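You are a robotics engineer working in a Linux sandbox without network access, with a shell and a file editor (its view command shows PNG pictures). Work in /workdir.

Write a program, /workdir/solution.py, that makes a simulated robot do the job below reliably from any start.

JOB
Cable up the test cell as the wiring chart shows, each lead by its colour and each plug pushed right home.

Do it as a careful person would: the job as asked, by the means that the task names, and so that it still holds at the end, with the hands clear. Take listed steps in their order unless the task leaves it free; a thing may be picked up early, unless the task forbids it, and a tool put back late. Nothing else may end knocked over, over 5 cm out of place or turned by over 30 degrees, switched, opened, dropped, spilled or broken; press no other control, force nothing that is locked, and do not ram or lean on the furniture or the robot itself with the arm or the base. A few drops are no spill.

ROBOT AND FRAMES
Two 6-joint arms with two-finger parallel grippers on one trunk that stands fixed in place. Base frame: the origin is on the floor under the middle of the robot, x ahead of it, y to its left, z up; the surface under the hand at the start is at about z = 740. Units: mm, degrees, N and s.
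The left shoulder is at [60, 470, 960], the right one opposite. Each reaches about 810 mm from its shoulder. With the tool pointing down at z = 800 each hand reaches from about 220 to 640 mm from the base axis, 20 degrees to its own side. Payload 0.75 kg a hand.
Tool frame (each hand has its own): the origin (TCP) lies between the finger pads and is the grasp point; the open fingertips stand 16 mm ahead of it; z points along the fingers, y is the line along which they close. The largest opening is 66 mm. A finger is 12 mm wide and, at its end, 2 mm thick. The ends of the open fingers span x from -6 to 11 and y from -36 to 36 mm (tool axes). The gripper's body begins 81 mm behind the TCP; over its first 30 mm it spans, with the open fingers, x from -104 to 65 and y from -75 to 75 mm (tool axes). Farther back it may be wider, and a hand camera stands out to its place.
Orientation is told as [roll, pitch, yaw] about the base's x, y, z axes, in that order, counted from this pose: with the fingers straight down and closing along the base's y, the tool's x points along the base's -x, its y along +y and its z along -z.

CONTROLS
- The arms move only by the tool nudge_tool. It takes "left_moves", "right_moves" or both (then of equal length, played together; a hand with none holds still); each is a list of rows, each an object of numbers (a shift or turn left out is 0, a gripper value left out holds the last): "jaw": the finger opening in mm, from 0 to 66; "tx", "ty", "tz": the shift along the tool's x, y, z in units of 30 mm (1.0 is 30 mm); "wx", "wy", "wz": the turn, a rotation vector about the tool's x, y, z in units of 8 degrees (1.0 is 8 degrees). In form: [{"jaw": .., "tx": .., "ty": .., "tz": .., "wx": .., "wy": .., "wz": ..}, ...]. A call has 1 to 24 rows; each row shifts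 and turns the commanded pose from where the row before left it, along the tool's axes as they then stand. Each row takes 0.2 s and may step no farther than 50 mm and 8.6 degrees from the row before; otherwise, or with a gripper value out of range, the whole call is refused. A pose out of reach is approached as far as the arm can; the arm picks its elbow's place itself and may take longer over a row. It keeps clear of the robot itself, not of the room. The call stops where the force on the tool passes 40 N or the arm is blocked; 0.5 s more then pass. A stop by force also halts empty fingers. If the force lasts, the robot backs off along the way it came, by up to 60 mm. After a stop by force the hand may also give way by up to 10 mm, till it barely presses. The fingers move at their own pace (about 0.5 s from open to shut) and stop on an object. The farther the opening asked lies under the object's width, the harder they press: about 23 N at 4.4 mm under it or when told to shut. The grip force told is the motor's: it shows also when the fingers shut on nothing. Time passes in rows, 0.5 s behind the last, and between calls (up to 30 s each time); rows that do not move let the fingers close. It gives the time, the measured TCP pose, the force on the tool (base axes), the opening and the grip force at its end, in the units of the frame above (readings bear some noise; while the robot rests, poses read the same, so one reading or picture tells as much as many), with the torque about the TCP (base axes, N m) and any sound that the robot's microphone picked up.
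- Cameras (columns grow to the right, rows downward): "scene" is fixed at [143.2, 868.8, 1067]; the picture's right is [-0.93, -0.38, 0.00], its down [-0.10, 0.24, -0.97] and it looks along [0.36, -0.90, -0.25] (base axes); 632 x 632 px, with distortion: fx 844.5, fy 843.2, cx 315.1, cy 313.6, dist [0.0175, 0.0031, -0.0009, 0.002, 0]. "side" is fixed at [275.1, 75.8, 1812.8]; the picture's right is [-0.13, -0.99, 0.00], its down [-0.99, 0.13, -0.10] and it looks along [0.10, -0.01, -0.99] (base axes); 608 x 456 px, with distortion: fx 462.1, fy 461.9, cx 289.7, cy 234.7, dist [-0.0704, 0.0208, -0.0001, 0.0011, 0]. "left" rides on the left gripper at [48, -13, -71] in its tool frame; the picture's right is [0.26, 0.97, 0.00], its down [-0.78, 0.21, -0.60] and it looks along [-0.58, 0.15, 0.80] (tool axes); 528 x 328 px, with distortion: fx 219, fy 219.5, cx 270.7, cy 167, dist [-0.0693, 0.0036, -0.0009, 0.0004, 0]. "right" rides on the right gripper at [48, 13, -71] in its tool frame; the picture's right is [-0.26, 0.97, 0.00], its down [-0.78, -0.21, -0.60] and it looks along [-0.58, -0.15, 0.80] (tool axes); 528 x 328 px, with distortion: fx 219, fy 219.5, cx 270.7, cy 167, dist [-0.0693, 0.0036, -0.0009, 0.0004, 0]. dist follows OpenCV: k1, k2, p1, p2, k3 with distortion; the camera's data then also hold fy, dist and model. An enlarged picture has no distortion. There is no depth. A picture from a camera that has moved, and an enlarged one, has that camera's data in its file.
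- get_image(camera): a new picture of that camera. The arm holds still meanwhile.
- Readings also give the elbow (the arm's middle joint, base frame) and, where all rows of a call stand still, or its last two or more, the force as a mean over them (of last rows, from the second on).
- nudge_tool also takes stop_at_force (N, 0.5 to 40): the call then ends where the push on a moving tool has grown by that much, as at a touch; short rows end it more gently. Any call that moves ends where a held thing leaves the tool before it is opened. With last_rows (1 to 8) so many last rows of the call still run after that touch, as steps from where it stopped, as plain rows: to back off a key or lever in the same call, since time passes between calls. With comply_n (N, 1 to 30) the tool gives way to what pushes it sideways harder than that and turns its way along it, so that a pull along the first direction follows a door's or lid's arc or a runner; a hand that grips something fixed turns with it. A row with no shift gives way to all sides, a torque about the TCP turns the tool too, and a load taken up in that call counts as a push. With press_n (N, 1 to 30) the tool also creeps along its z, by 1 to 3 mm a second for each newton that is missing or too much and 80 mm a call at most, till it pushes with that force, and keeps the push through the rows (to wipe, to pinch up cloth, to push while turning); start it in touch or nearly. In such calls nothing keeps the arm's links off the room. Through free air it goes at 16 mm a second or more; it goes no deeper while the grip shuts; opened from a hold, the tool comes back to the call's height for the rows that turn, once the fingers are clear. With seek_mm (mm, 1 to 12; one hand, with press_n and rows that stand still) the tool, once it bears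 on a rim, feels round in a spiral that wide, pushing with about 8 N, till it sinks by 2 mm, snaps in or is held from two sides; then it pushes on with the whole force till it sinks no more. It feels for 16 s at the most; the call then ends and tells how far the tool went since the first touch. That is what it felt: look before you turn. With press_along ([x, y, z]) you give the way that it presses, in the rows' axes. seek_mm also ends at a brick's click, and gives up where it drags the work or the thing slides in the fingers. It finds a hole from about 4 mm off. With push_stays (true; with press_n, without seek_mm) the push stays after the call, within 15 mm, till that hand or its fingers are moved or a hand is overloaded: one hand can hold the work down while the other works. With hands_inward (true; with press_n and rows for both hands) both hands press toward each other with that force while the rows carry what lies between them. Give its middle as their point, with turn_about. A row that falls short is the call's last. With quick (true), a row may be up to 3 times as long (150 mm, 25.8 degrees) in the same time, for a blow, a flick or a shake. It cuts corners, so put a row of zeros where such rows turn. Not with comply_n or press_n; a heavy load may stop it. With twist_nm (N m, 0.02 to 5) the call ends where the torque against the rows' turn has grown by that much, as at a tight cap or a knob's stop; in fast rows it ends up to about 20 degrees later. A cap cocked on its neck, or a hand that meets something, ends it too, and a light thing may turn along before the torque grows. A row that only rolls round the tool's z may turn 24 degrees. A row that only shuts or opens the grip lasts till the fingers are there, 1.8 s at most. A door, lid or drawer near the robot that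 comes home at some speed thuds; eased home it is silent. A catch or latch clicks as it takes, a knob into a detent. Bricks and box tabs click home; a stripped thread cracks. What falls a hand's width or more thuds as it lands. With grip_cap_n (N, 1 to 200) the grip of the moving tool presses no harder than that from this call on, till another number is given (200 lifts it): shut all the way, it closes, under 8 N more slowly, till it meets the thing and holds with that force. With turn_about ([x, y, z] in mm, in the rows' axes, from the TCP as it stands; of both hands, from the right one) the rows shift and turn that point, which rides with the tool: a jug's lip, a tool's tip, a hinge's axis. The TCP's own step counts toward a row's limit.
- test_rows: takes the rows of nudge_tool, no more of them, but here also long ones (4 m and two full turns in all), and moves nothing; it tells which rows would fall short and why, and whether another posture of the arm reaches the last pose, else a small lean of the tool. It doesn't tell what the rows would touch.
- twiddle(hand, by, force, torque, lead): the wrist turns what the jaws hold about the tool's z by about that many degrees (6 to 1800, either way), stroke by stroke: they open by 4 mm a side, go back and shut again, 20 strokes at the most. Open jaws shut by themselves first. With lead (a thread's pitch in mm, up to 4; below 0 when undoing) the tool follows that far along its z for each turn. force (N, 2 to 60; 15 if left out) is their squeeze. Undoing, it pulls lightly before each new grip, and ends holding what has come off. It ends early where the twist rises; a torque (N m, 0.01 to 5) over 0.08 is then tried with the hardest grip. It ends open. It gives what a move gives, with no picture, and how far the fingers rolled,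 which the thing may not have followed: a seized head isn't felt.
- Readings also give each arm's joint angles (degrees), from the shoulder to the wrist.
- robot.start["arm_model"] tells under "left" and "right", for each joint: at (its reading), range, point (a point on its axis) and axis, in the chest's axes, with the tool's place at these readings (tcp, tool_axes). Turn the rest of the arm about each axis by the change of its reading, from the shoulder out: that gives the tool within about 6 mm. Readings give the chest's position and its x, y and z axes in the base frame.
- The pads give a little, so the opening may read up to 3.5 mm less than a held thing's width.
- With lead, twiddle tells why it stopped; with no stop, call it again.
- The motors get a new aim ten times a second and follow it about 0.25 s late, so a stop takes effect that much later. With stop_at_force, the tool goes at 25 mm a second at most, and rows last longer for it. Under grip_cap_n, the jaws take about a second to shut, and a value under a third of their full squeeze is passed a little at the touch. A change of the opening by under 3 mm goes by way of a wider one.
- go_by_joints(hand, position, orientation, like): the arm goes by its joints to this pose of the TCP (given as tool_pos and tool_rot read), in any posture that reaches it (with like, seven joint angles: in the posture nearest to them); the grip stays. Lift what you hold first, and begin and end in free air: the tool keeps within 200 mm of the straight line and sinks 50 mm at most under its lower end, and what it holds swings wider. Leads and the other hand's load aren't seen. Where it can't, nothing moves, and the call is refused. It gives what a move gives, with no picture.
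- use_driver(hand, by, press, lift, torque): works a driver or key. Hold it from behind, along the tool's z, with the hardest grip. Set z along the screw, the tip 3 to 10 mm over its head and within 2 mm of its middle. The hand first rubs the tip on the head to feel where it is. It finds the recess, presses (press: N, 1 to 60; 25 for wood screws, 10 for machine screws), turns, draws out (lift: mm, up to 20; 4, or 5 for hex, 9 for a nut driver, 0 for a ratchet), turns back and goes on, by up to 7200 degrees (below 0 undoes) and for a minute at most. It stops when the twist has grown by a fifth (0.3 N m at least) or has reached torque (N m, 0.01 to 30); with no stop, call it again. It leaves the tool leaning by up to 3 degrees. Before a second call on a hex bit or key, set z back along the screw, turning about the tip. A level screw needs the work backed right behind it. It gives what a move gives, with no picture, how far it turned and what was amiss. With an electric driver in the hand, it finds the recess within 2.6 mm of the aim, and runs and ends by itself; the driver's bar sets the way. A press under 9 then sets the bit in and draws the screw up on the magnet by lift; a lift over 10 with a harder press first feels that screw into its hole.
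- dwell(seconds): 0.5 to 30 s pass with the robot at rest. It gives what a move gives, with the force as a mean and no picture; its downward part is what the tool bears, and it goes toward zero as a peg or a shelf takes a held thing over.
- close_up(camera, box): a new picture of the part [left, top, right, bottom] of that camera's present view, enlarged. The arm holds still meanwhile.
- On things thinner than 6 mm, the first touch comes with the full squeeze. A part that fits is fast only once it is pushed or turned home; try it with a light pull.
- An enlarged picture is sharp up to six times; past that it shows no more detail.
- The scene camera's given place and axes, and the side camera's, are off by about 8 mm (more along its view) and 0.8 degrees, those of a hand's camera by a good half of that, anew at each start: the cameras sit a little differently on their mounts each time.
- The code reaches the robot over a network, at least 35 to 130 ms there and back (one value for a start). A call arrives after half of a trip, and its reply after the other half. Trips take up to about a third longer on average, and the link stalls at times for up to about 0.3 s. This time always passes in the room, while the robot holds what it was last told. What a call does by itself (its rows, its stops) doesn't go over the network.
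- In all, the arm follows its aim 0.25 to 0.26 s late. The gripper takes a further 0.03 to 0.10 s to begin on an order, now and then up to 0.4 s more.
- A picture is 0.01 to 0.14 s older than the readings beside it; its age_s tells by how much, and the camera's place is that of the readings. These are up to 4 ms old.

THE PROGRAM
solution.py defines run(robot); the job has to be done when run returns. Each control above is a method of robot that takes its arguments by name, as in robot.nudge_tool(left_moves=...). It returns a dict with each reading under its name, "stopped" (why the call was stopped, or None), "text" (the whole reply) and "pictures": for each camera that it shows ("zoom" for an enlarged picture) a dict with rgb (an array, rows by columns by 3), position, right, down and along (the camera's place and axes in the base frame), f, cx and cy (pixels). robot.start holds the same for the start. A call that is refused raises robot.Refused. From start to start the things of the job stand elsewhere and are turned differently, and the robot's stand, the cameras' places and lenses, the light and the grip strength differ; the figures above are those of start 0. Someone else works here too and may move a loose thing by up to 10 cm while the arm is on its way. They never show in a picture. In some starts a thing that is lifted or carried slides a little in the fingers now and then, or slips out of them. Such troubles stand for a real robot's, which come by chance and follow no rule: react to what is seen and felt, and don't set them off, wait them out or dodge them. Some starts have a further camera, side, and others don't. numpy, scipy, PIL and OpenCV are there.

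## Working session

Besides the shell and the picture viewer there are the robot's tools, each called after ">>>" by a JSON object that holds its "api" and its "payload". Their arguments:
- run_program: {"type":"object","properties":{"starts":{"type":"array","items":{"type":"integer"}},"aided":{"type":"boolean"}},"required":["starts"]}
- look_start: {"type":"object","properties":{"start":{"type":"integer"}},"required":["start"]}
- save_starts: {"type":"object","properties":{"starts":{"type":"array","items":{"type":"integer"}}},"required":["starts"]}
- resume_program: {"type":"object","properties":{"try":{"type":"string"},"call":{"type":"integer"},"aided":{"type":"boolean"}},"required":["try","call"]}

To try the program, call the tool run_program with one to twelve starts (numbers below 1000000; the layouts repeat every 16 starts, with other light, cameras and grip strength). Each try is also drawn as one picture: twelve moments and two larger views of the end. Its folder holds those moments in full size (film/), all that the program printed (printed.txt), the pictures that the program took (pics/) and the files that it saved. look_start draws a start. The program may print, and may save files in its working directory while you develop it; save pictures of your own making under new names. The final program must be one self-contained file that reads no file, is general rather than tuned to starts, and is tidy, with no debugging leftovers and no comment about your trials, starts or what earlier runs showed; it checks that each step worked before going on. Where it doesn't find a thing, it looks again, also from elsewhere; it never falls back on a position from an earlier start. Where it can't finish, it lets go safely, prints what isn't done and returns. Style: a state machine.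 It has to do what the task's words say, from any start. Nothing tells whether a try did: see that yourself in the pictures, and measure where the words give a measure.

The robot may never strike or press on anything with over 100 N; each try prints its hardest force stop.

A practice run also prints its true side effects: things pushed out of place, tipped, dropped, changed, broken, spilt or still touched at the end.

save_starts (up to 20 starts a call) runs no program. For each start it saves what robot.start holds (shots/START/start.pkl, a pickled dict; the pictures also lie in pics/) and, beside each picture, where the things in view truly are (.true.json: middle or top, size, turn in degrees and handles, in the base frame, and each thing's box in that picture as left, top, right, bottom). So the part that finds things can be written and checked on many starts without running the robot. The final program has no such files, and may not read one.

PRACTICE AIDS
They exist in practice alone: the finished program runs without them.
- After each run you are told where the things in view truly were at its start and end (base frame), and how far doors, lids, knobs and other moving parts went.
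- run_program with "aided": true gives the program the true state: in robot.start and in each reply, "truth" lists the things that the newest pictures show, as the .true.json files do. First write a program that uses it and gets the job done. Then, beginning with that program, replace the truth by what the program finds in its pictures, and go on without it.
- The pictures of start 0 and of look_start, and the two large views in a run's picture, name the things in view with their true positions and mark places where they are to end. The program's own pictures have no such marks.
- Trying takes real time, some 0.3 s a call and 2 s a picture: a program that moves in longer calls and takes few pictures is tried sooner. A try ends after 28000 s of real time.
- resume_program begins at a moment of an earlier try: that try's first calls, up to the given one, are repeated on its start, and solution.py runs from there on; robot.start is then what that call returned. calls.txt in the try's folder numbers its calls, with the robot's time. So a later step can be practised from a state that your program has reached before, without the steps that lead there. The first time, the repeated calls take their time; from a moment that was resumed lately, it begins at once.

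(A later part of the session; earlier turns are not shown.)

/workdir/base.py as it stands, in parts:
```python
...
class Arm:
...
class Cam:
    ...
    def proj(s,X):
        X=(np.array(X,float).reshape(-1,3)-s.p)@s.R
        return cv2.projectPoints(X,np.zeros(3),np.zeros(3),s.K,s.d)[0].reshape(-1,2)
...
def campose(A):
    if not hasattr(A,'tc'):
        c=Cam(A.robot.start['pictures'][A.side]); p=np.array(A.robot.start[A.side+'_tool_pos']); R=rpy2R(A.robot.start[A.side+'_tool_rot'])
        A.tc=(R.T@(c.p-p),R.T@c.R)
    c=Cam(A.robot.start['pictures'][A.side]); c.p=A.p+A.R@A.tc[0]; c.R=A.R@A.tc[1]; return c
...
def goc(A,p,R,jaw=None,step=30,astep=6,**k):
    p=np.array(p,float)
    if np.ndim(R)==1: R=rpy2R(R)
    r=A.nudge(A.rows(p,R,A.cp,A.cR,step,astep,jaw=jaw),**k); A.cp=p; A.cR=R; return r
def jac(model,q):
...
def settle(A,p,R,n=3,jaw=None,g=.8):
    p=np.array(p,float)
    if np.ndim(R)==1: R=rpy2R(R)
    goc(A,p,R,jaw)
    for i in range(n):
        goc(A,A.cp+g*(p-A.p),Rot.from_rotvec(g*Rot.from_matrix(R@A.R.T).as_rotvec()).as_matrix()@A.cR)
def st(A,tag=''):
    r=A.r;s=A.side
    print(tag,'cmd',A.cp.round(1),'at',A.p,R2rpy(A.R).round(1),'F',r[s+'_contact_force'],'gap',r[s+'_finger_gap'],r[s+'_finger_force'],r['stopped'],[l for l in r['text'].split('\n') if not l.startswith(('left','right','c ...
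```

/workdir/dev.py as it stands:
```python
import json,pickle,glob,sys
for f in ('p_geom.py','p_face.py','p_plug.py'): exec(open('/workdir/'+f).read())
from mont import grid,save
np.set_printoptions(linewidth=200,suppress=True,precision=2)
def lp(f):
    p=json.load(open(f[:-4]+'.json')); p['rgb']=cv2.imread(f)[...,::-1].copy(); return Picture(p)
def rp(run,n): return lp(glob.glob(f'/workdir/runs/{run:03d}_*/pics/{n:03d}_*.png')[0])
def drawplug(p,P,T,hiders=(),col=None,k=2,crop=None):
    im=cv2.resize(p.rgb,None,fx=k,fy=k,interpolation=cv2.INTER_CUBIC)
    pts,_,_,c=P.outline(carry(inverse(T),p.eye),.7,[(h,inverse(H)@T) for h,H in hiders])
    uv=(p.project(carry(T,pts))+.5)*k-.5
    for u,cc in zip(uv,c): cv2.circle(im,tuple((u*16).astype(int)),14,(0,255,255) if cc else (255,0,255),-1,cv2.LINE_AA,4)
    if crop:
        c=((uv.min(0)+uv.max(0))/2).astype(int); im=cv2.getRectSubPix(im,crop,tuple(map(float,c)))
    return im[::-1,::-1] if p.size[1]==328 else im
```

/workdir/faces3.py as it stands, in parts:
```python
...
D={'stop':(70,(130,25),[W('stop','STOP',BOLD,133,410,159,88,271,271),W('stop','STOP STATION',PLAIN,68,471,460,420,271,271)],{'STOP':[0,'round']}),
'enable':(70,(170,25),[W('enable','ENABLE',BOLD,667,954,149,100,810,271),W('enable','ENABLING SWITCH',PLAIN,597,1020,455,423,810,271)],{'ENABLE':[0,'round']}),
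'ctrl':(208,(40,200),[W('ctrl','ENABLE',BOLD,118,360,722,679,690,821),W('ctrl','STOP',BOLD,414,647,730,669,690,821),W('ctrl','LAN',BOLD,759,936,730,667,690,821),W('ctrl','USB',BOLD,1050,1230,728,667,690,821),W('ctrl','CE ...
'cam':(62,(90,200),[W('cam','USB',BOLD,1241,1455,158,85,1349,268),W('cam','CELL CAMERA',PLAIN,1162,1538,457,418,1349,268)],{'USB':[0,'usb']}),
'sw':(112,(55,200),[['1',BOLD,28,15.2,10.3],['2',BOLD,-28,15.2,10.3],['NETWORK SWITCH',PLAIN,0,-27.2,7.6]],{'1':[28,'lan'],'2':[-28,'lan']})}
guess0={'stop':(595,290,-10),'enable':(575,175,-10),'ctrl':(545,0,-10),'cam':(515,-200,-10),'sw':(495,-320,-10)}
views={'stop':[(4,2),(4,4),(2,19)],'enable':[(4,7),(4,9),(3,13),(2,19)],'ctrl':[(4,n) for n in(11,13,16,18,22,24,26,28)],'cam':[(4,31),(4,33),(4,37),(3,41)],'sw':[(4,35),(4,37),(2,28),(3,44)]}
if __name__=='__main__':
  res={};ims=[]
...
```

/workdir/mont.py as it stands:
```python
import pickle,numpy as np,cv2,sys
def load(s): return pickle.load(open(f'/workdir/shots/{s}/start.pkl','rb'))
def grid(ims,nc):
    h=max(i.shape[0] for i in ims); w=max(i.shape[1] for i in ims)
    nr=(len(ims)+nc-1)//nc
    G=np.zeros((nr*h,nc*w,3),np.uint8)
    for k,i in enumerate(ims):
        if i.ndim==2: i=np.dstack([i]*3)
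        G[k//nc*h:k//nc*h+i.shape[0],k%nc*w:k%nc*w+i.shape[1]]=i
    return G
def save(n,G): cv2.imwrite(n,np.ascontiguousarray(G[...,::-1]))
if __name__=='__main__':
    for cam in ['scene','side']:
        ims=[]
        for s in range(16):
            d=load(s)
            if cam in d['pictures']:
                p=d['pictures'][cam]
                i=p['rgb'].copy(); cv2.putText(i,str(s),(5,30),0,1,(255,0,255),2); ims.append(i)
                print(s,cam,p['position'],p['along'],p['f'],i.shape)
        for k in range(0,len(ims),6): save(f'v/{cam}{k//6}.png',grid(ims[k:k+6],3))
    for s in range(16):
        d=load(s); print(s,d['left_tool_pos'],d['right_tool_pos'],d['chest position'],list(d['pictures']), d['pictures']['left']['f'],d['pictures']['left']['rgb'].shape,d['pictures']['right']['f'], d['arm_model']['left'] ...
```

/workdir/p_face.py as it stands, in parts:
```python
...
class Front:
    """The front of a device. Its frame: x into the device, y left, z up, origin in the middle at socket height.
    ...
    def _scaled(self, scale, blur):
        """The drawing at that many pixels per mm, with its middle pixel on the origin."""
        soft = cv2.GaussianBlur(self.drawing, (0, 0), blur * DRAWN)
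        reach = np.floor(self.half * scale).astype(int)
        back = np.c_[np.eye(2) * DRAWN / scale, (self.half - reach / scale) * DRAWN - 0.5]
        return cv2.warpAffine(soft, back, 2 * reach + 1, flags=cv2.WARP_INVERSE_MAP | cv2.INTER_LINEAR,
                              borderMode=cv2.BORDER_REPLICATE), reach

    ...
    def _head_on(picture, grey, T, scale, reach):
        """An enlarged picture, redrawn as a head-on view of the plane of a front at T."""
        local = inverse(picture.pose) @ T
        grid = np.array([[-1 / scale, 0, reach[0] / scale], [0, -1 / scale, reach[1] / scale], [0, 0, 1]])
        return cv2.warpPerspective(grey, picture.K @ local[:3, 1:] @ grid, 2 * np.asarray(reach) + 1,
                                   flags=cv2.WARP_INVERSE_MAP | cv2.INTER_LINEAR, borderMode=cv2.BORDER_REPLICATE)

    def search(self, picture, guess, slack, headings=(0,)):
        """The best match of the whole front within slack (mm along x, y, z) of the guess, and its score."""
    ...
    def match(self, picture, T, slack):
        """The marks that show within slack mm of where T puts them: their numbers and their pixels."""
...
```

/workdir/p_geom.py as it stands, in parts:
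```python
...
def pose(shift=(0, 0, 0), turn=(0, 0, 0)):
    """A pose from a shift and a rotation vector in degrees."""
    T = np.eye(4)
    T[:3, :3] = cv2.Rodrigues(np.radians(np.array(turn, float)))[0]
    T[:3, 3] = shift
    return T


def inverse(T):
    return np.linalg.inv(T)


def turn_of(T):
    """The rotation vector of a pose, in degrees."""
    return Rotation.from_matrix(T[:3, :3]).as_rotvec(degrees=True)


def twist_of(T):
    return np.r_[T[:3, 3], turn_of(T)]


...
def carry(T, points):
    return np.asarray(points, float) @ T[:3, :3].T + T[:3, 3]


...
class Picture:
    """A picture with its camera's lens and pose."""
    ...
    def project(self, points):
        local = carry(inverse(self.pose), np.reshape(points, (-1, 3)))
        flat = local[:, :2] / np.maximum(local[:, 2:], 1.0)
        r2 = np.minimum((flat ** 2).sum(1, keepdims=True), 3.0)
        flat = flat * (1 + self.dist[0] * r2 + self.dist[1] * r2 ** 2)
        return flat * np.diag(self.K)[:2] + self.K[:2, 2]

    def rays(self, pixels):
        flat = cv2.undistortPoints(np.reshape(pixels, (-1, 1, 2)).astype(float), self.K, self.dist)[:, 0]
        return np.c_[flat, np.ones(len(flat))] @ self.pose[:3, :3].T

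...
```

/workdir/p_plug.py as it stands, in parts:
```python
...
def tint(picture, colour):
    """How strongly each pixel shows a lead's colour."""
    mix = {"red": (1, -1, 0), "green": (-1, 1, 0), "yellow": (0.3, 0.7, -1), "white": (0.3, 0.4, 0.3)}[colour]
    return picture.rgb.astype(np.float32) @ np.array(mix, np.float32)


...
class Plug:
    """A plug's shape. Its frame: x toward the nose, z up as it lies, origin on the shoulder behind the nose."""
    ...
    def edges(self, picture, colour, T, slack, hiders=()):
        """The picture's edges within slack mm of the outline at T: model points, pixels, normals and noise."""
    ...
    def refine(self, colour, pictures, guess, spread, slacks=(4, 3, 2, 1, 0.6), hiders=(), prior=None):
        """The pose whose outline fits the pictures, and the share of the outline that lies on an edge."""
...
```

View /workdir/v/m.png

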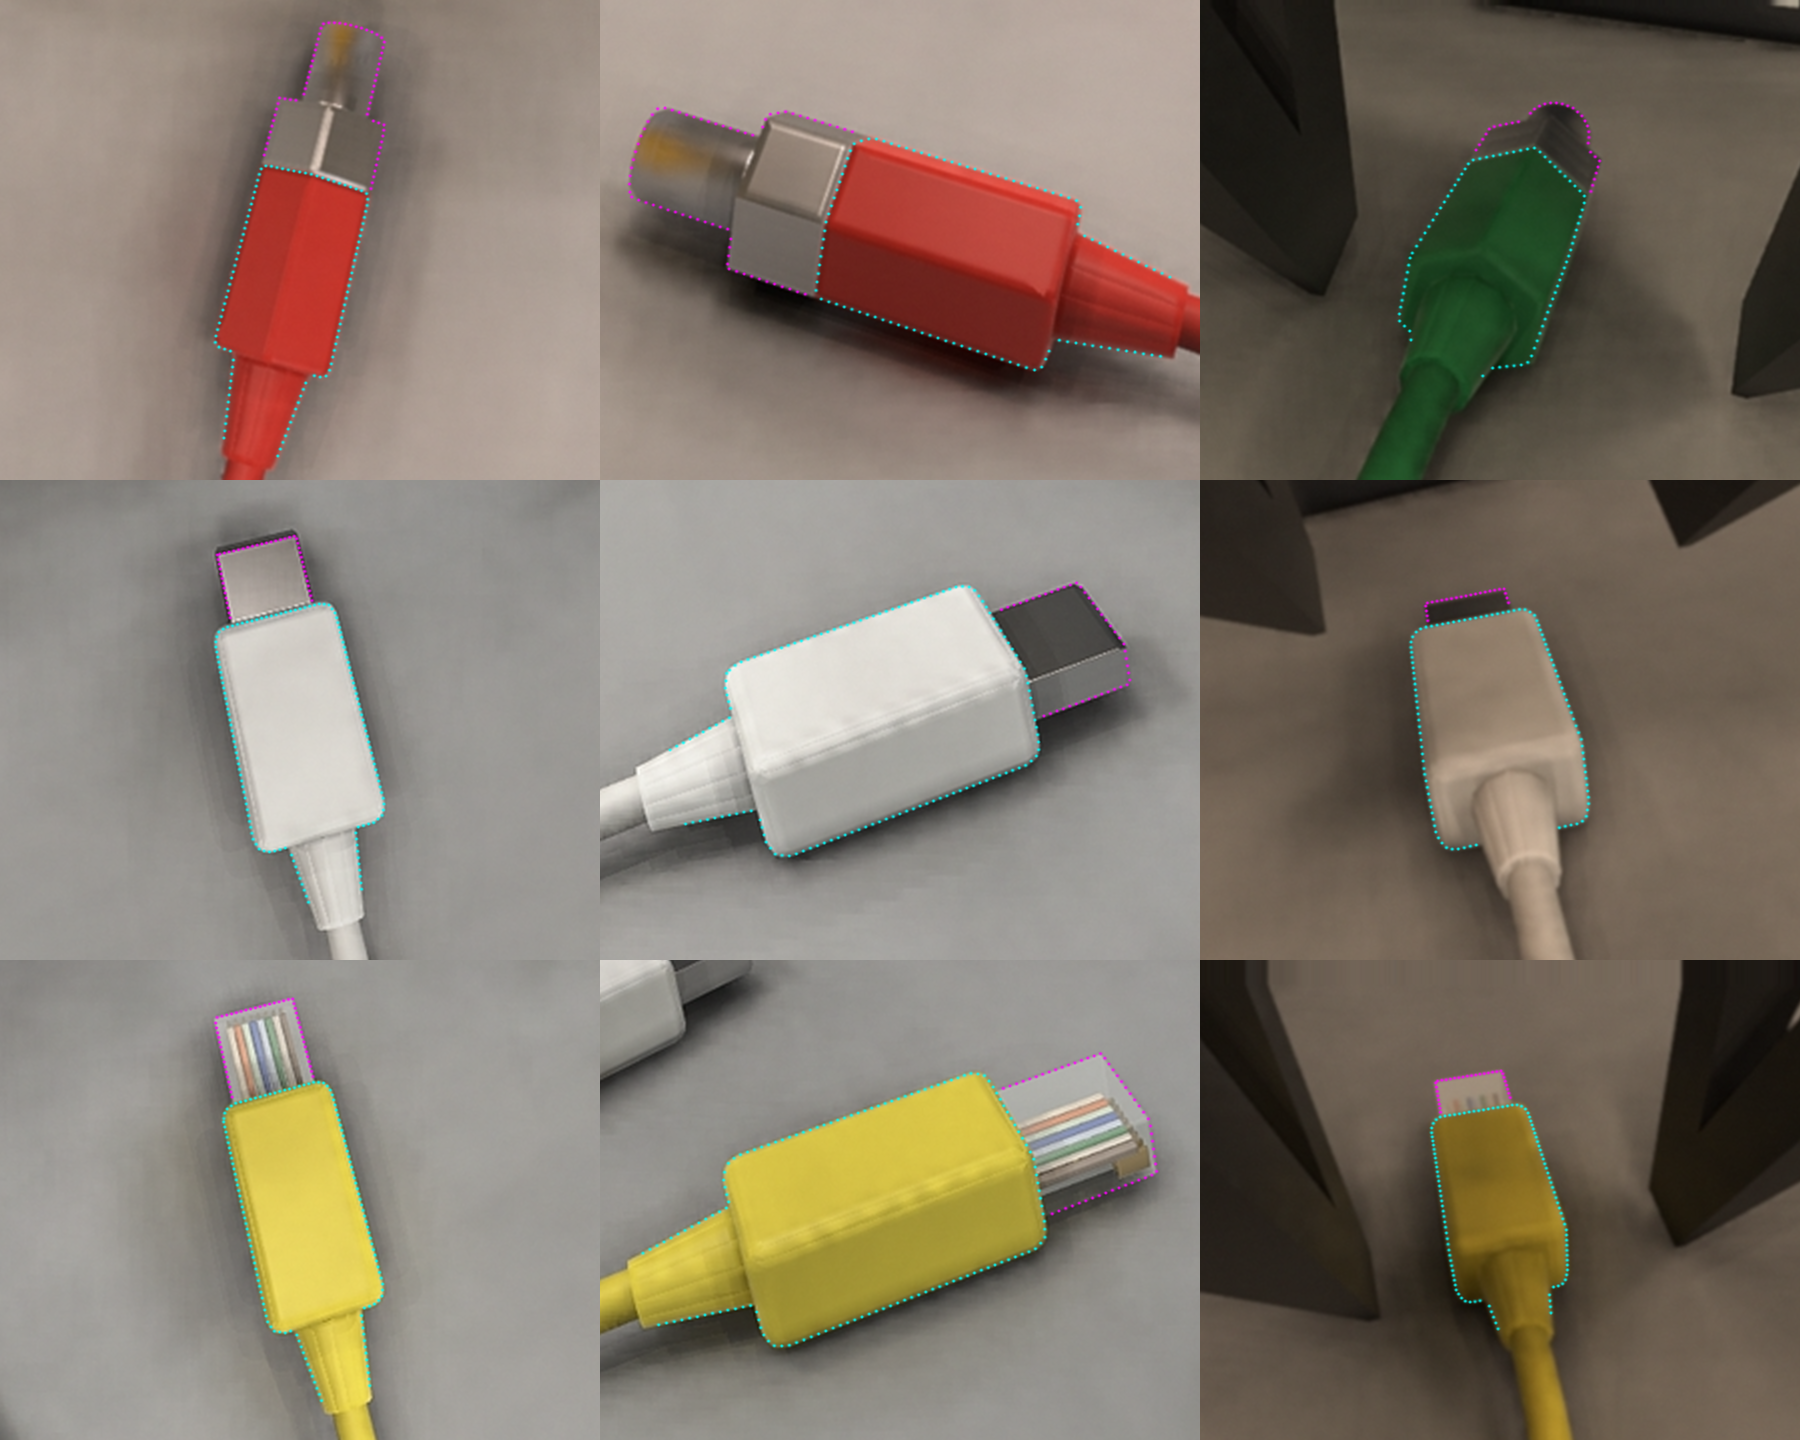

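```bash
cd /workdir; cat base.py > solution.py; cat >> solution.py <<'E'
DEV={'stop':(590,313,40),'enable':(570,186,40),'ctrlA':(550,45,75),'ctrlB':(532,-65,75),'cam':(510,-215,40),'sw':(487,-355,70)}
PL={'r0':(487,315),'r1':(429,246),'g0':(500,170),'g1':(464,88),'w0':(466,1),'w1':(441,-85),'y0':(410,-228),'y1':(355,-299)}
def run(robot):
    log=[]
    for side,ps in(('left',(((410,330,880),-52,-25),((400,170,900),-48,15),((400,120,880),-52,-25),((380,-20,900),-48,5))),
                   ('right',(((380,20,880),-52,-25),((360,-130,900),-48,10),((350,-180,880),-52,-30),((330,-340,900),-48,10)))):
        A=Arm(robot,side)
        for k,(p,t,yaw) in enumerate(ps):
            settle(A,p,[0,t,yaw],1,jaw=66); goc(A,A.cp,A.cR)
            c=campose(A)
            for n,v in list(DEV.items())+list(PL.items()):
                X=np.array([[v[0],v[1]+a*v[2],z] for a in(-1,1) for z in(745,815)] if len(v)==3 else [[v[0]+a*25,v[1]+b*18,747] for a in(-1,1) for b in(-1,1)],float)
                uv=c.proj(X.mean(0))[0]
                if np.linalg.norm(X.mean(0)-c.p)<370 and ((X-c.p)@c.R[:,2]).min()>60 and 40<uv[0]<490 and 15<uv[1]<135:
                    r=None
                    uv=c.proj(X); lo=np.maximum(uv.min(0)-12,0); hi=np.minimum(uv.max(0)+12,[528,328])
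                    r=robot.close_up(camera=side,box=[int(x) for x in np.r_[lo,hi]])
                    log.append((side,k,n,r['pictures']['zoom']))
        goc(A,[330,250 if side=='left' else -250,1000],[0,0,0])
    pickle.dump(log,open('log.pkl','wb')); print([l[:3] for l in log])
E
```

```text
(no output)
```

>>> {"api": "run_program", "payload": {"starts": [0]}}

```text
start 0: the program ran to its end; ended at 40 s after 59 calls; force stops 0; side effects: none; picture: runs/008_start0/film.png
truly, at the start (base frame, mm): red lead middle [357.0, 366.0, 743.0]; red plug middle [487.0, 315.0, 747.0], turned -130.0 degrees; red plug middle [429.0, 246.0, 747.0], turned -130.0 degrees; green lead middle [361.0, 183.0, 743.0]; green plug middle [500.0, 170.0, 747.0], turned -114.0 degrees; green plug middle [464.0, 88.0, 747.0], turned -114.0 degrees; white lead middle [326.0, -5.0, 743.0]; white plug middle [466.0, 1.0, 746.0], turned -106.0 degrees; white plug middle [441.0, -85.0, 746.0], turned -106.0 degrees; yellow lead middle [278.0, -182.0, 743.0]; yellow plug middle [410.0, -228.0, 746.0], turned -128.0 degrees; yellow plug middle [355.0, -299.0, 746.0], turned -128.0 degrees
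truly, at the end (base frame, mm): red lead middle [357.0, 366.0, 743.0]; red plug middle [487.0, 315.0, 747.0], turned -130.0 degrees; red plug middle [429.0, 246.0, 747.0], turned -130.0 degrees; green lead middle [361.0, 183.0, 743.0]; green plug middle [500.0, 170.0, 747.0], turned -114.0 degrees; green plug middle [464.0, 88.0, 747.0], turned -114.0 degrees; white lead middle [326.0, -5.0, 743.0]; white plug middle [466.0, 1.0, 746.0], turned -106.0 degrees; white plug middle [441.0, -85.0, 746.0], turned -106.0 degrees; yellow lead middle [278.0, -182.0, 743.0]; yellow plug middle [410.0, -228.0, 746.0], turned -128.0 degrees; yellow plug middle [355.0, -299.0, 746.0], turned -128.0 degrees
[('left', 0, 'stop'), ('left', 0, 'enable'), ('left', 0, 'r0'), ('left', 0, 'g0'), ('left', 1, 'stop'), ('left', 1, 'enable'), ('left', 1, 'ctrlA'), ('left', 1, 'r0'), ('left', 1, 'g0'), ('left', 2, 'enable'), ('left', 2, 'ctrlA'), ('left', 2, 'ctrlB'), ('left', 2, 'g0'), ('left', 3, 'ctrlA'), ('left', 3, 'ctrlB'), ('left', 3, 'cam'), ('left', 3, 'g0'), ('left', 3, 'g1'), ('left', 3, 'w0'), ('right', 0, 'ctrlA'), ('right', 0, 'ctrlB'), ('right', 0, 'cam'), ('right', 0, 'w1'), ('right', 0, 'y0'), ('right', 1, 'ctrlA'), ('right', 1, 'ctrlB'), ('right', 1, 'cam'), ('right', 1, 'sw'), ('right', 2, 'cam'), ('right', 2, 'sw'), ('right', 2, 'y1'), ('right', 3, 'cam'), ('right', 3, 'sw')]
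```

```bash
cd /workdir; cat > faces5.py <<'E'
from faces3 import *
import copy
log=pickle.load(open('runs/008_start0/log.pkl','rb'))
PLUGS={'round':Plug('round',13,15.3,(10.8,8.2),28,8,.65,(10,4.45,2.95)),'usb':Plug('usb',17,11.95,(11,11.75,4.8),28,0,1.85,(10,4.45,2.95)),'lan':Plug('lan',15,11.65,(12,11.3,6.4),28,0,1.85,(10,4.45,2.95))}
sc=dict(stop=1.09,enable=1.11,ctrl=170/150,cam=1.12,sw=1.15)
M={}
for n,d in D.items():
    s=sc[n]; M[n]=dict(w=d[0]*s,sh=d[1],words=[[w[0],w[1],w[2]*s,w[3]*s,w[4]*s] for w in d[2]],so={k:[v[0]*s,v[1]] for k,v in d[3].items()},size={'round':[10.3,10.3],'usb':[14.3,6.7],'lan':[13.9,9.1]})
M['sw']['words']=[['1',BOLD,32.5,16,11.8],['2',BOLD,-32.5,16,11.8],['NETWORK SWITCH',PLAIN,0,-30.5,8.6]];M['sw']['so']={'1':[32.5,'lan'],'2':[-32.5,'lan']}
dev.SOCKET_RIM=.8
def build(m):
    dev.SOCKET_SIZE=m['size']; return Front(m['w'],m['sh'],m['words'],m['so'])
def marks(m):
    out=[]
    for text,font,y,z,h in m['words']:
        steps=[font[c][0]+KERNING.get(text[i:i+2],0) for i,c in enumerate(text)];st=np.cumsum([0]+steps[:-1])-sum(steps)/2
        for c,s in zip(text,st):
            if c!=' ': out.append((0,y-(s+sum(font[c][1:])/2)*h/100,z+h/2))
    for y,k in m['so'].values():
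        w,h=m['size'][k]; h=w if k=='round' else h; f=.36 if k=='round' else .5
        out+=[(0,y+a*w*f,b*h*f) for a in(-1,1) for b in(-1,1)]
    return np.array(out)
G0={'stop':(590,313),'enable':(570,186),'ctrl':(541,-10),'cam':(510,-215),'sw':(487,-355)}
if __name__=='__main__':
  OUT={}
  for n,m in M.items():
    F=build(m);vs=[]
    ps=[(('r',)+v,rp(*v)) for v in views[n]]+[(l[:3],Picture(l[3])) for l in log if l[2].startswith(n)]
    for tag,p in ps:
        T,s=F.search(p,pose((*G0[n],785),(0,0,-10)),(35,40,30));T,k=F.refine([p],T,(20,20,20,5,5,5))
        if len(k)>8 and p.f/np.linalg.norm(T[:3,3]-p.eye)>1.5: vs.append([tag,p,T])
    free=[(w,j) for w in m['words'] for j in(2,3,4)];free.remove((m['words'][-1],4)) if n not in('ctrl','sw') else None
    so=list(m['so'].values())
    if n=='ctrl': free+=[(so[1],0),(so[2],0)]
    for k in set(s[1] for s in so): free+=[(m['size'][k],0)]+([(m['size'][k],1)] if k!='round' else [])
    for it in range(6):
        if 'round' in m['size']: m['size']['round'][1]=m['size']['round'][0]
        F=build(m);X0=marks(m);dX=[]
        for o,j in free: o[j]+=.01;dX.append((marks(m)-X0)/.01);o[j]-=.01
        X0=np.c_[np.zeros(len(F.marks)),F.marks[:,:2]];N=len(vs);Js=[];Es=[];ids=[]
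        for i,v in enumerate(vs):
            _,p,T=v;k,px=F.match(p,T,1.2);sh=p.f/np.linalg.norm(T[:3,3]-p.eye)
            f=lambda T,X:(p.project(carry(T,X[k]))-px).ravel()/np.hypot(.06*sh,.12)
            e=f(T,X0);J=np.zeros((len(e),6*N+len(free)))
            for j,d in enumerate(np.eye(6)): J[:,6*i+j]=(f(T@pose(.01*d[:3],.01*d[3:]),X0)-e)/.01
            for j,d in enumerate(dX): J[:,6*N+j]=(f(T,X0+.01*d)-e)/.01
            Js.append(J);Es.append(e);ids.append((k,(e*np.hypot(.06,.12/sh)).reshape(-1,2)))
        J=np.vstack(Js);e=np.concatenate(Es);Wt=J.T/(1+(e/2.5)**2);dx=-np.linalg.solve(Wt@J+.01*np.eye(J.shape[1]),Wt@e)
        for (o,j),d in zip(free,dx[6*N:]): o[j]+=d
        for i,v in enumerate(vs): v[2]=v[2]@pose(dx[6*i:6*i+3],dx[6*i+3:6*i+6])
    print(n,len(vs),'rms',np.sqrt(np.mean(e**2)).round(2),[(w[0],np.round(w[2:],2).tolist()) for w in m['words']],[round(s[0],2) for s in so],{k:np.round(m['size'][k],2).tolist() for k in set(s[1] for s in so)})
    k=np.concatenate([a for a,b in ids]);r=np.vstack([b for a,b in ids]);txt=''.join(w[0] for w in m['words']).replace(' ','')+'o'*16
    print('   ',' '.join(f'{txt[i]}({np.median(r[k==i,0]):.2f},{np.median(r[k==i,1]):.2f})' if (k==i).any() else txt[i]+'-' for i in range(len(F.marks))))
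    OUT[n]=(m,[(v[0],inverse(v[1].pose)@v[2]) for v in vs])
  pickle.dump(OUT,open('fmodels.pkl','wb'))
E
time python3 faces5.py
```

```text
stop 4 rms 0.8 [('STOP', [0.13, 18.01, 11.52]), ('STOP STATION', [-0.11, -30.53, 6.3])] [0.0] {'round': [10.35, 10.34]}
    S(0.04,0.05) T(-0.03,-0.14) O(-0.02,-0.04) P(-0.00,0.08) S(0.05,0.00) T(0.00,-0.02) O(-0.06,-0.03) P(-0.05,0.10) S(0.04,0.00) T(0.02,0.00) A(-0.03,-0.04) T(-0.02,0.00) I(0.03,-0.01) O(-0.00,-0.03) N(0.01,0.01) o(0.03,0.03) o(-0.00,-0.00) o(-0.00,-0.02) o(-0.02,0.02)
enable 7 rms 0.82 [('ENABLE', [0.29, 19.58, 7.86]), ('ENABLING SWITCH', [-0.07, -29.36, 5.09])] [0.0] {'round': [10.15, 10.15]}
    E(0.03,-0.01) N(-0.01,-0.01) A(-0.05,0.04) B(-0.00,-0.03) L(0.07,0.05) E(-0.01,-0.07) E(0.03,-0.01) N(-0.01,0.02) A(-0.00,-0.02) B(-0.14,-0.04) L(0.02,0.00) I(0.01,0.01) N(0.05,0.02) G(0.00,-0.03) S(0.06,0.01) W(-0.07,0.05) I(0.05,-0.04) T(0.08,0.03) C(-0.02,-0.01) H(-0.11,-0.01) o(-0.00,-0.04) o(0.00,0.08) o(-0.03,-0.00) o(-0.06,-0.01)
ctrl 16 rms 0.97 [('ENABLE', [85.3, 19.22, 7.79]), ('STOP', [30.11, 17.43, 11.34]), ('LAN', [-29.73, 17.21, 11.65]), ('USB', [-84.79, 17.39, 11.31]), ('CELL CONTROLLER', [0.25, -31.33, 9.37])] [85.0, np.float64(30.0), np.float64(-29.98), -85.0] {'lan': [13.32, 8.63], 'round': [9.91, 9.91], 'usb': [13.89, 6.28]}
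    E(0.04,-0.02) N(-0.01,-0.04) A(-0.03,0.07) B(-0.03,-0.02) L(0.02,0.05) E(0.00,-0.03) S(0.06,0.00) T(-0.11,-0.13) O(-0.02,-0.02) P(0.03,0.14) L(0.06,0.07) A(-0.04,-0.03) N(0.04,-0.07) U(-0.08,0.14) S(0.21,-0.08) B(-0.12,-0.06) C(-0.04,-0.03) E(-0.04,0.00) L(0.01,0.07) L(0.07,0.07) C(0.00,-0.04) O(-0.02,-0.05) N(0.04,-0.13) T(0.03,-0.11) R(-0.09,0.15) O(-0.03,-0.06) L(0.02,0.04) L(0.09,0.05) E(-0.02,-0.04) R(-0.04,0.11) o(0.01,-0.01) o(0.02,0.02) o(-0.04,0.00) o(-0.02,0.05) o(0.02,-0.02) o(0.02,-0.01) o(-0.04,-0.02) o(-0.02,0.05) o(0.02,0.01) o(0.02,0.01) o(0.02,0.03) o(0.02,0.01) o(0.00,-0.00) o(0.01,-0.01) o(-0.00,-0.01) o(0.03,-0.00)
cam 9 rms 1.33 [('USB', [0.35, 17.56, 11.41]), ('CELL CAMERA', [0.32, -29.56, 5.86])] [0.0] {'usb': [13.95, 6.26]}
    U(-0.02,0.15) S(0.21,-0.07) B(-0.12,-0.02) C(-0.02,0.01) E(0.02,0.02) L(-0.01,0.00) L(-0.04,0.02) C(0.03,-0.02) A(0.02,-0.03) M(0.01,-0.28) E(0.00,0.01) R(-0.03,0.15) A(0.02,-0.01) o(-0.03,-0.01) o(-0.02,0.02) o(-0.04,0.00) o(0.05,0.00)
sw 3 rms 1.85 [('1', [32.89, 17.49, 12.58]), ('2', [-31.86, 17.41, 12.51]), ('NETWORK SWITCH', [0.63, -31.17, 8.36])] [32.5, -32.5] {'lan': [13.71, 9.66]}
    1(-0.01,-0.00) 2(-0.00,0.00) N(0.02,-0.02) E(0.01,0.05) T(0.06,-0.11) W(-0.02,0.06) O(0.01,-0.00) R(-0.08,0.15) K(-0.26,-0.01) S(0.05,0.01) W(-0.04,0.07) I(0.04,-0.12) T(0.07,-0.08) C(0.01,0.00) H(0.02,-0.02) o(0.07,0.06) o(0.04,-0.12) o(-0.05,0.09) o(-0.06,-0.10) o(-0.12,-0.32) o(-0.08,0.55) o(0.07,-0.45) o(0.06,0.50)
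real	0m22.141s
user	0m23.983s
sys	0m2.235s
```

```bash
cd /workdir; cat > faces6.py <<'E'
from faces5 import *
OUT=pickle.load(open('fmodels.pkl','rb'))
m,vs=OUT['sw'];F=build(m);ims=[]
for tag,T in vs:
    p=rp(*tag[1:]) if tag[0]=='r' else Picture([l for l in log if l[:3]==tag][0][3]);print(tag,twist_of(p.pose@T))
    dr,reach=F._scaled(6,.1); im=F._head_on(p,p.grey,p.pose@T,6,reach)
    nz=lambda a:np.clip((a-a.mean())/a.std()*45+110,0,255).astype(np.uint8)
    ims.append(np.dstack([nz(dr),nz(im),nz(im)]))
ims+=[l[3]['rgb'][::-1,::-1] for l in log if l[2]=='sw']
save('v/m.png',grid(ims,3))
E
python3 faces6.py
```

```text
('r', 4, 37) [ 487.51 -369.39  778.78    1.88   -1.19  -12.66]
('r', 3, 44) [ 484.75 -365.86  776.02    0.69    0.05  -13.32]
('right', 2, 'sw') [ 480.97 -371.37  779.83    1.34   -1.73  -12.39]
```

View /workdir/v/m.png

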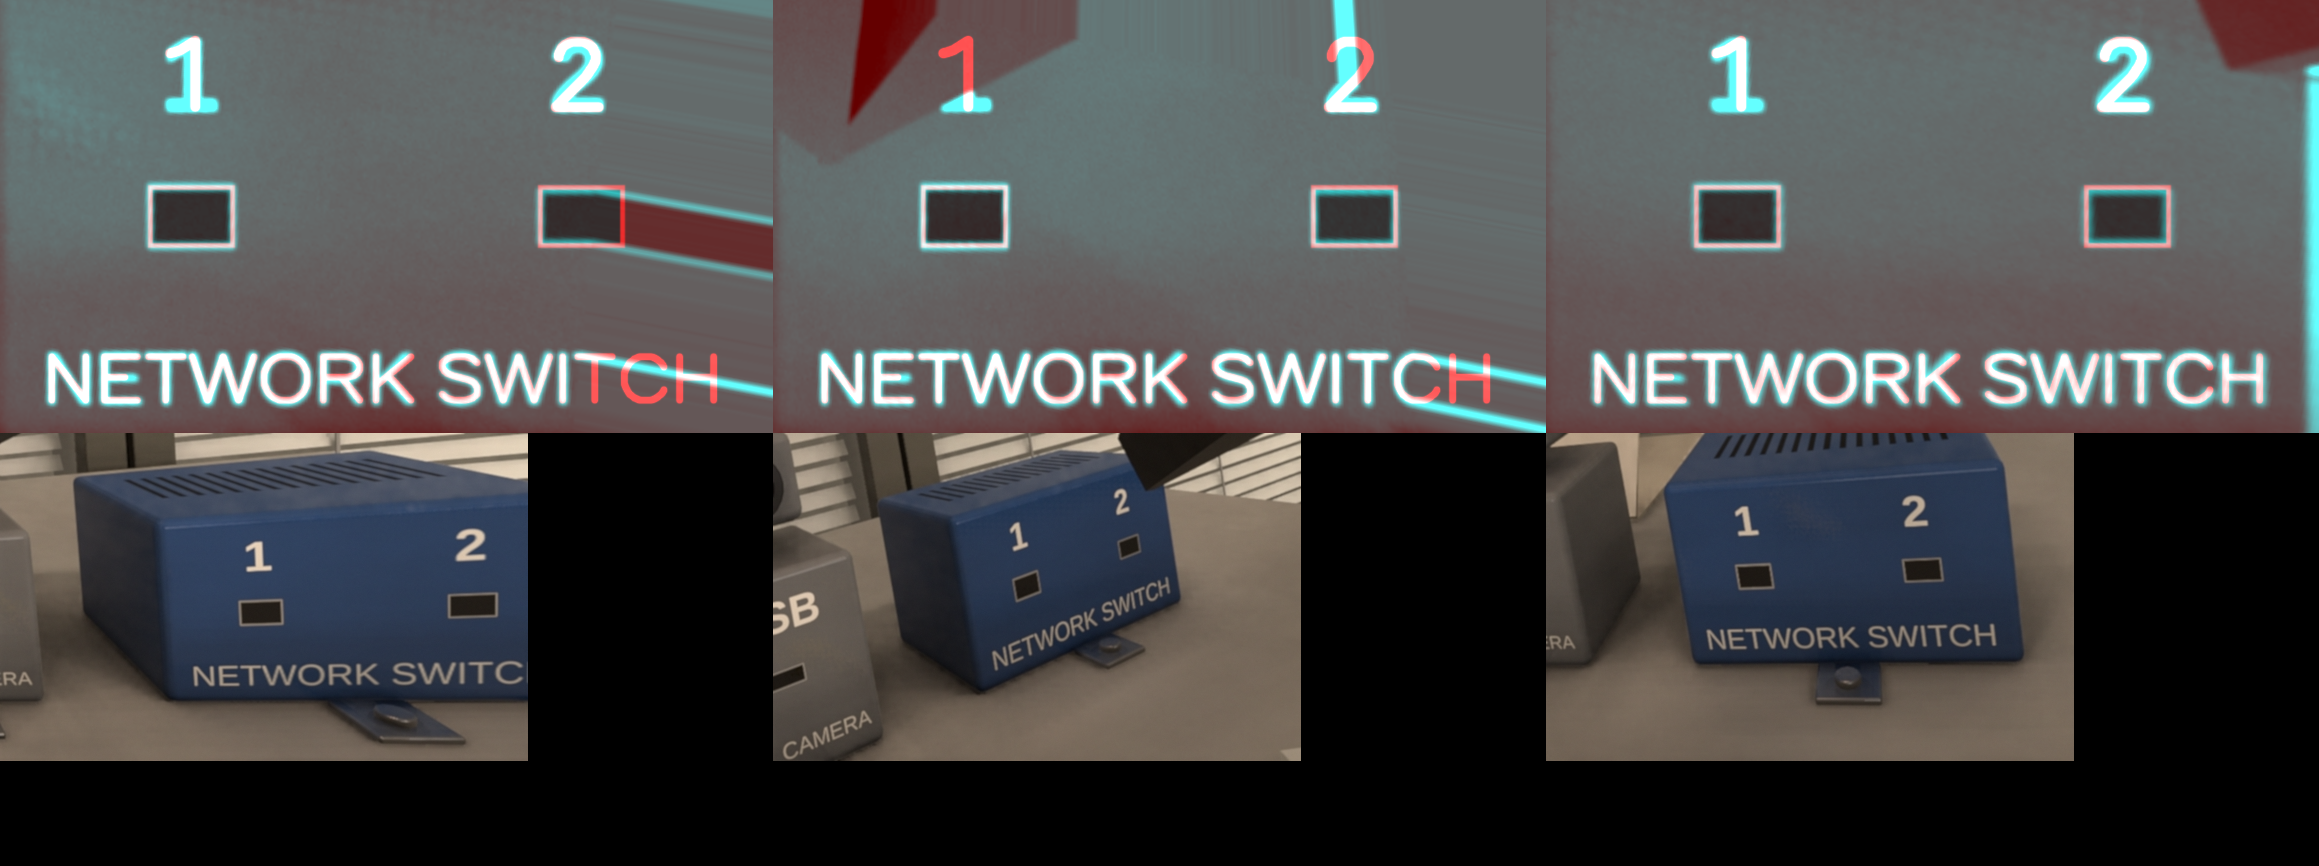

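```bash
cd /workdir; sed -i "s/'1':\[32.5,'lan'\]/'1':[32.5,'spare']/; s/'lan':\[13.9,9.1\]}/'lan':[13.5,8.7],'spare':[13.9,10]}/; s/\['1',BOLD,32.5,16,11.8\],\['2',BOLD,-32.5,16,11.8\],\['NETWORK SWITCH',PLAIN,0,-30.5,8.6\]/['1',BOLD,32.9,17.5,12.2],['2',BOLD,-32,17.4,12.2],['NETWORK SWITCH',PLAIN,0.5,-31.1,8.36]/" faces5.py; python3 faces5.py | tail -2
cat > ba.py <<'E'
from faces5 import *
from scipy.optimize import least_squares
OUT=pickle.load(open('fmodels.pkl','rb'))
PL={'r0':(487,315,-40),'r1':(429,246,-40),'g0':(500,170,-24),'g1':(464,88,-24),'w0':(466,1,-16),'w1':(441,-85,-16),'y0':(410,-228,-38),'y1':(355,-299,-38)}
COL={'r':('red','round'),'g':('green','round'),'w':('white','usb'),'y':('yellow','lan')}
obs=[];cams={}
for side,k,n,d in log:
    p=Picture(d);cams[(side,k)]=p.pose
    if n in PL:
        col,kind=COL[n[0]];P=PLUGS[kind]
        t=cv2.GaussianBlur(tint(p,col),(0,0),10);_,_,_,at=cv2.minMaxLoc(t);r=p.rays(at)[0];best=(-1,)
        for dz in(-10,0,10):
          for dx in (-4,0,4):
            T,q=P.refine(col,[p],pose(p.eye+r*(747+dz-p.eye[2])/r[2],(0,0,PL[n][2]))@pose(-P.grip+[dx,0,0]),(20,20,20,4,4,10),(4,4,3,2,1.5,1,.6))
            if q>best[0]: best=(q,T)
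        print(side,k,n,round(best[0],2),twist_of(best[1]))
        if best[0]>.85: obs.append(((side,k),n,inverse(p.pose)@best[1],P,col,p))
    else:
        nm=n.rstrip('AB')
        for tag,T in OUT[nm][1]:
            if tag==(side,k,n): obs.append(((side,k),nm,T,None,None,p))
Fs={n:build(OUT[n][0]) for n in OUT}
data=[]
for c,n,T,P,col,p in obs:
    W=p.pose@T
    if P is None:
        k,px=Fs[n].match(p,W,1);data.append((np.c_[np.zeros(len(k)),Fs[n].marks[k,:2]],px,np.hypot(.08*p.f/np.linalg.norm(T[:3,3]),.12)))
    else: data.append(P.edges(p,col,W,.7)[:4])
ck=list(cams);dk=list(Fs);pk=sorted(set(o[1] for o in obs if o[3] is not None));kinds=list(PLUGS)
def un(x):
    C={c:cams[c]@pose(x[6*i:6*i+3],x[6*i+3:6*i+6]) for i,c in enumerate(ck)};x=x[6*len(ck):]
    O={n:pose((G0[n][0]+x[5*i],G0[n][1]+x[5*i+1],780+x[5*i+2]),(0,0,-10+x[5*i+3])) for i,n in enumerate(dk)};S={n:1+x[5*i+4]/100 for i,n in enumerate(dk)};x=x[5*len(dk):]
    for i,n in enumerate(pk):
        P=PLUGS[COL[n[0]][1]];O[n]=pose((PL[n][0]+x[6*i],PL[n][1]+x[6*i+1],740+P.height/2+x[6*i+2]),(0,0,PL[n][2]+x[6*i+5]))@pose(turn=(x[6*i+3],x[6*i+4],0))@pose(((38-P.nose_length)/2,0,0))
    pr=(x[:6*len(pk)].reshape(-1,6)/[.3,.3,.3,3,1,.4]).ravel();x=x[6*len(pk):]
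    for n in pk: S[n]=1+x[kinds.index(COL[n[0]][1])]/100
    return C,O,S,pr
def res(x):
    C,O,S,pr=un(x);r=[pr*3,x[-3:]*.1]
    for (c,n,T,P,col,p),d in zip(obs,data):
        W=p.pose@inverse(C[c])@O[n];uv=p.project(carry(W,d[0]*S[n]))
        r.append((uv-d[1]).ravel()/d[2] if P is None else ((uv-d[1])*d[2]).sum(1)/d[3])
    return np.concatenate(r)
x=np.zeros(6*len(ck)+5*len(dk)+6*len(pk)+3)
x=least_squares(res,x,max_nfev=15).x;s=least_squares(res,x,loss='cauchy',f_scale=2,max_nfev=30);C,O,S,pr=un(s.x)
sd=np.sqrt(np.diag(np.linalg.inv(s.jac.T@s.jac)))
print('rms',np.sqrt((s.fun**2).mean()))
for i,n in enumerate(dk): print(n,twist_of(O[n]),round(S[n],4),sd[6*len(ck)+5*i+4].round(2))
print(s.x[-3:],sd[-3:],pr.reshape(-1,6))
for c in ck: print(c,twist_of(inverse(cams[c])@C[c]),turn_of(C[c]@inverse(cams[c])))
E
time python3 ba.py
```

```text
sw 6 rms 1.04 [('1', [32.96, 17.77, 12.31]), ('2', [-31.89, 17.64, 12.3]), ('NETWORK SWITCH', [0.5, -31.28, 8.38])] [32.5, -32.5] {'spare': [13.81, 9.86], 'lan': [13.5, 8.77]}
    1(0.02,0.01) 2(0.03,-0.00) N(0.01,0.02) E(0.01,0.06) T(0.07,-0.09) W(-0.01,0.05) O(0.00,0.00) R(-0.06,0.16) K(-0.27,-0.04) S(0.09,-0.00) W(-0.05,0.05) I(0.02,-0.12) T(0.10,-0.10) C(-0.00,-0.01) H(-0.02,-0.05) o(-0.00,-0.02) o(-0.01,-0.02) o(-0.00,-0.02) o(-0.02,-0.02) o(0.01,0.05) o(-0.00,0.05) o(0.02,0.03) o(-0.01,0.02)
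left 0 r0 0.93 [501.7  302.9  745.4    1.75   0.78 -41.8 ]
left 0 g0 0.98 [513.21 160.6  739.99   1.86   1.09 -25.46]
left 1 r0 0.99 [514.41 304.71 760.2   -0.95  -0.9  -42.6 ]
left 1 g0 0.98 [529.33 163.55 754.66   0.79  -1.46 -24.95]
left 2 g0 0.97 [523.75 158.46 751.91   1.18  -0.87 -25.1 ]
left 3 g0 0.17 [493.46  86.02 752.86   1.79   0.96 -20.21]
left 3 g1 0.95 [490.79  82.49 755.88   2.6   -1.87 -24.01]
left 3 w0 0.66 [490.48  -1.27 749.65   3.38  10.99  -9.62]
right 0 w1 0.56 [ 481.95 -141.18  714.47   33.7   -13.51   -7.59]
right 0 y0 0.98 [ 408.44 -247.59  737.09    0.93    0.11  -42.15]
right 2 y1 0.97 [ 365.56 -317.52  744.76    1.54   -0.86  -42.3 ]
rms 1.0442019348063931
stop [579.37 324.39 779.38   0.     0.    -7.93] 0.9733 0.15
enable [560.79 196.31 779.82   0.     0.    -8.03] 0.9889 0.12
ctrl [532.46  -6.69 779.26   0.     0.    -8.3 ] 1.0028 0.12
cam [ 503.31 -204.93  779.46    0.      0.     -8.18] 1.0018 0.15
sw [ 482.62 -348.57  779.36    0.      0.     -8.36] 0.9851 0.19
[-1.44  0.   -0.11] [ 0.12 10.    0.13] [[ 0.17  3.69  0.32 -0.25  0.17  0.14]
 [-0.5   0.14 -0.28  0.18  0.02  0.03]
 [ 0.04 -0.21 -0.21 -0.29 -0.15 -1.  ]
 [ 1.73  0.03  0.11 -0.29 -0.17 -0.15]
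 [-0.11 -0.1   0.07 -0.11  0.25 -0.09]]
('left', 0) [ 5.73 -0.23 -3.04 -0.57  0.69 -2.57] [-2.38  0.09  1.31]
('left', 1) [ 8.05 -0.27 -3.19  2.62  1.06 -0.95] [-1.94  2.1   0.85]
('left', 2) [ 6.54  0.12 -4.71  0.92  1.18 -1.95] [-1.49  1.56  1.19]
('left', 3) [ 6.42 -0.18 -3.53  2.46  0.46 -0.89] [-1.45  2.22  0.23]
('right', 0) [  2.86   0.28 -10.74   0.46   3.82  -1.87] [-1.62  0.69  3.9 ]
('right', 1) [  6.43  -1.9  -10.86   0.95   4.15  -2.31] [-1.84  0.1   4.47]
('right', 2) [ -0.53  -0.41 -11.78   1.53   3.81  -2.28] [-1.17  1.88  4.14]
('right', 3) [  3.3   -1.26 -10.04   1.82   4.16  -2.45] [-1.96  0.92  4.69]
real	0m9.833s
user	0m12.776s
sys	0m0.376s
```

```bash
cd /workdir; cat > tips1.py <<'E'
from dev import *
R0=np.diag([-1.,1.,-1.])
def toolpose(r,s):
    T=pose(r[s+'_tool_pos']);T[:3,:3]=Rotation.from_euler('xyz',r[s+'_tool_rot'],degrees=True).as_matrix()@R0;return T
out=[]
for s in range(16):
    d=pickle.load(open(f'shots/{s}/start.pkl','rb'))
    for side in('left','right'):
        p=Picture(d['pictures'][side]);T=toolpose(d,side);g=d[side+'_finger_gap']/2
        G=cv2.resize(p.grey,None,fx=4,fy=4,interpolation=cv2.INTER_CUBIC);tips=[]
        for sg in(-1,1):
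            a,b=p.project(carry(T,[(2,sg*g,16),(2,sg*(g+6),-10)]));u=(a-b)/np.linalg.norm(a-b)
            yy,xx=np.mgrid[:G.shape[0],:G.shape[1]];px=np.c_[xx.ravel(),yy.ravel()]/4-3/8
            near=np.linalg.norm(px-a,axis=1)<22;v=G.ravel()[near];th=(np.percentile(v,5)+np.percentile(v,80))/2
            m=(near&(G.ravel()<th)).reshape(G.shape).astype(np.uint8);n,l,st,_=cv2.connectedComponentsWithStats(m);q=px[(l==1+st[1:,4].argmax()).ravel()]
            tip=q[(q@u).argmax()];r=p.rays(tip)[0]@T[:3,:3];e=carry(inverse(T),p.eye);tips.append(e+r*(16-e[2])/r[2])
        out.append(np.r_[tips[0][:2],tips[1][:2]]);print(s,side,out[-1],e if s<2 else '')
out=np.array(out);print(np.median(out[::2],0),np.median(out[1::2],0))
O=pickle.load(open('fmodels.pkl','rb'))
for n,k in dict(stop=.971,enable=.986,ctrl=1,cam=.999,sw=32/32.5).items():
    m=O[n][0];print(n,m['w']*k,[(w[0],(np.array(w[2:])*k).round(2).tolist()) for w in m['words']],{a:np.round(np.array(b)*k,2).tolist() for a,b in m['size'].items()})
E
python3 tips1.py
```

```text
0 left [  6.97 -36.14   7.48  28.63] [ 48.68 -12.93 -71.97]
0 right [ 10.44 -35.68   9.85  30.43] [ 48.    12.01 -71.64]
1 left [  9.59 -32.55   8.1   31.96] [ 47.43 -12.8  -71.87]
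1 right [  9.04 -30.99   9.89  33.06] [ 48.6   13.72 -71.54]
2 left [ 10.12 -35.26   9.58  32.74] 
2 right [  8.73 -29.83   8.55  37.55] 
3 left [  6.76 -40.24  11.5   36.11] 
3 right [  8.69 -36.13   9.03  34.46] 
4 left [  8.05 -33.99   8.34  29.59] 
4 right [  0.5  -22.43  11.29  34.7 ] 
5 left [  5.45 -34.48  11.93  26.65] 
5 right [  9.81 -29.03   9.24  31.44] 
6 left [ 11.26 -28.28  10.08  36.34] 
6 right [  8.9  -36.46   8.54  31.91] 
7 left [  6.84 -31.83   6.49  31.99] 
7 right [  8.87 -30.74   9.5   37.23] 
8 left [  7.91 -32.01   7.74  35.9 ] 
8 right [  8.99 -28.67   9.65  32.44] 
9 left [  5.65 -31.56   5.51  29.95] 
9 right [  9.96 -31.79   9.89  29.77] 
10 left [  7.49 -37.07   7.26  32.77] 
10 right [ 11.4  -36.77  10.97  28.05] 
11 left [  9.01 -38.37   8.78  32.23] 
11 right [ -1.78 -23.3   11.92  31.3 ] 
12 left [  3.   -33.52   3.11  37.67] 
12 right [ 11.24 -34.67  11.77  33.38] 
13 left [  9.57 -35.82   9.67  32.14] 
13 right [  8.01 -31.4    8.23  32.55] 
14 left [  6.55 -35.32   5.97  33.1 ] 
14 right [ 10.43 -30.14  11.52  31.76] 
15 left [  6.03 -31.95   5.64  29.6 ] 
15 right [  2.54 -35.7    2.77  29.22] 
[  7.23 -34.24   7.92  32.18] [  8.94 -31.19   9.75  32.17]
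stop 74.08730000000001 [('STOP', [0.13, 17.49, 11.19]), ('STOP STATION', [-0.11, -29.65, 6.12])] {'round': [10.05, 10.04], 'usb': [13.89, 6.51], 'lan': [13.11, 8.45], 'spare': [13.5, 9.71]}
enable 76.6122 [('ENABLE', [0.29, 19.31, 7.75]), ('ENABLING SWITCH', [-0.07, -28.95, 5.02])] {'round': [10.01, 10.01], 'usb': [14.1, 6.61], 'lan': [13.31, 8.58], 'spare': [13.71, 9.86]}
ctrl 235.73333333333332 [('ENABLE', [85.3, 19.22, 7.79]), ('STOP', [30.11, 17.43, 11.34]), ('LAN', [-29.72, 17.18, 11.67]), ('USB', [-84.79, 17.39, 11.32]), ('CELL CONTROLLER', [0.25, -31.33, 9.37])] {'round': [9.91, 9.91], 'usb': [13.89, 6.28], 'lan': [13.32, 8.63], 'spare': [13.9, 10.0]}
cam 69.37056000000001 [('USB', [0.35, 17.54, 11.4]), ('CELL CAMERA', [0.32, -29.53, 5.85])] {'round': [10.29, 10.29], 'usb': [13.94, 6.25], 'lan': [13.49, 8.69], 'spare': [13.89, 9.99]}
sw 126.81846153846153 [('1', [32.45, 17.5, 12.12]), ('2', [-31.4, 17.37, 12.11]), ('NETWORK SWITCH', [0.49, -30.8, 8.25])] {'round': [10.14, 10.14], 'usb': [14.08, 6.6], 'lan': [13.29, 8.63], 'spare': [13.6, 9.71]}
```

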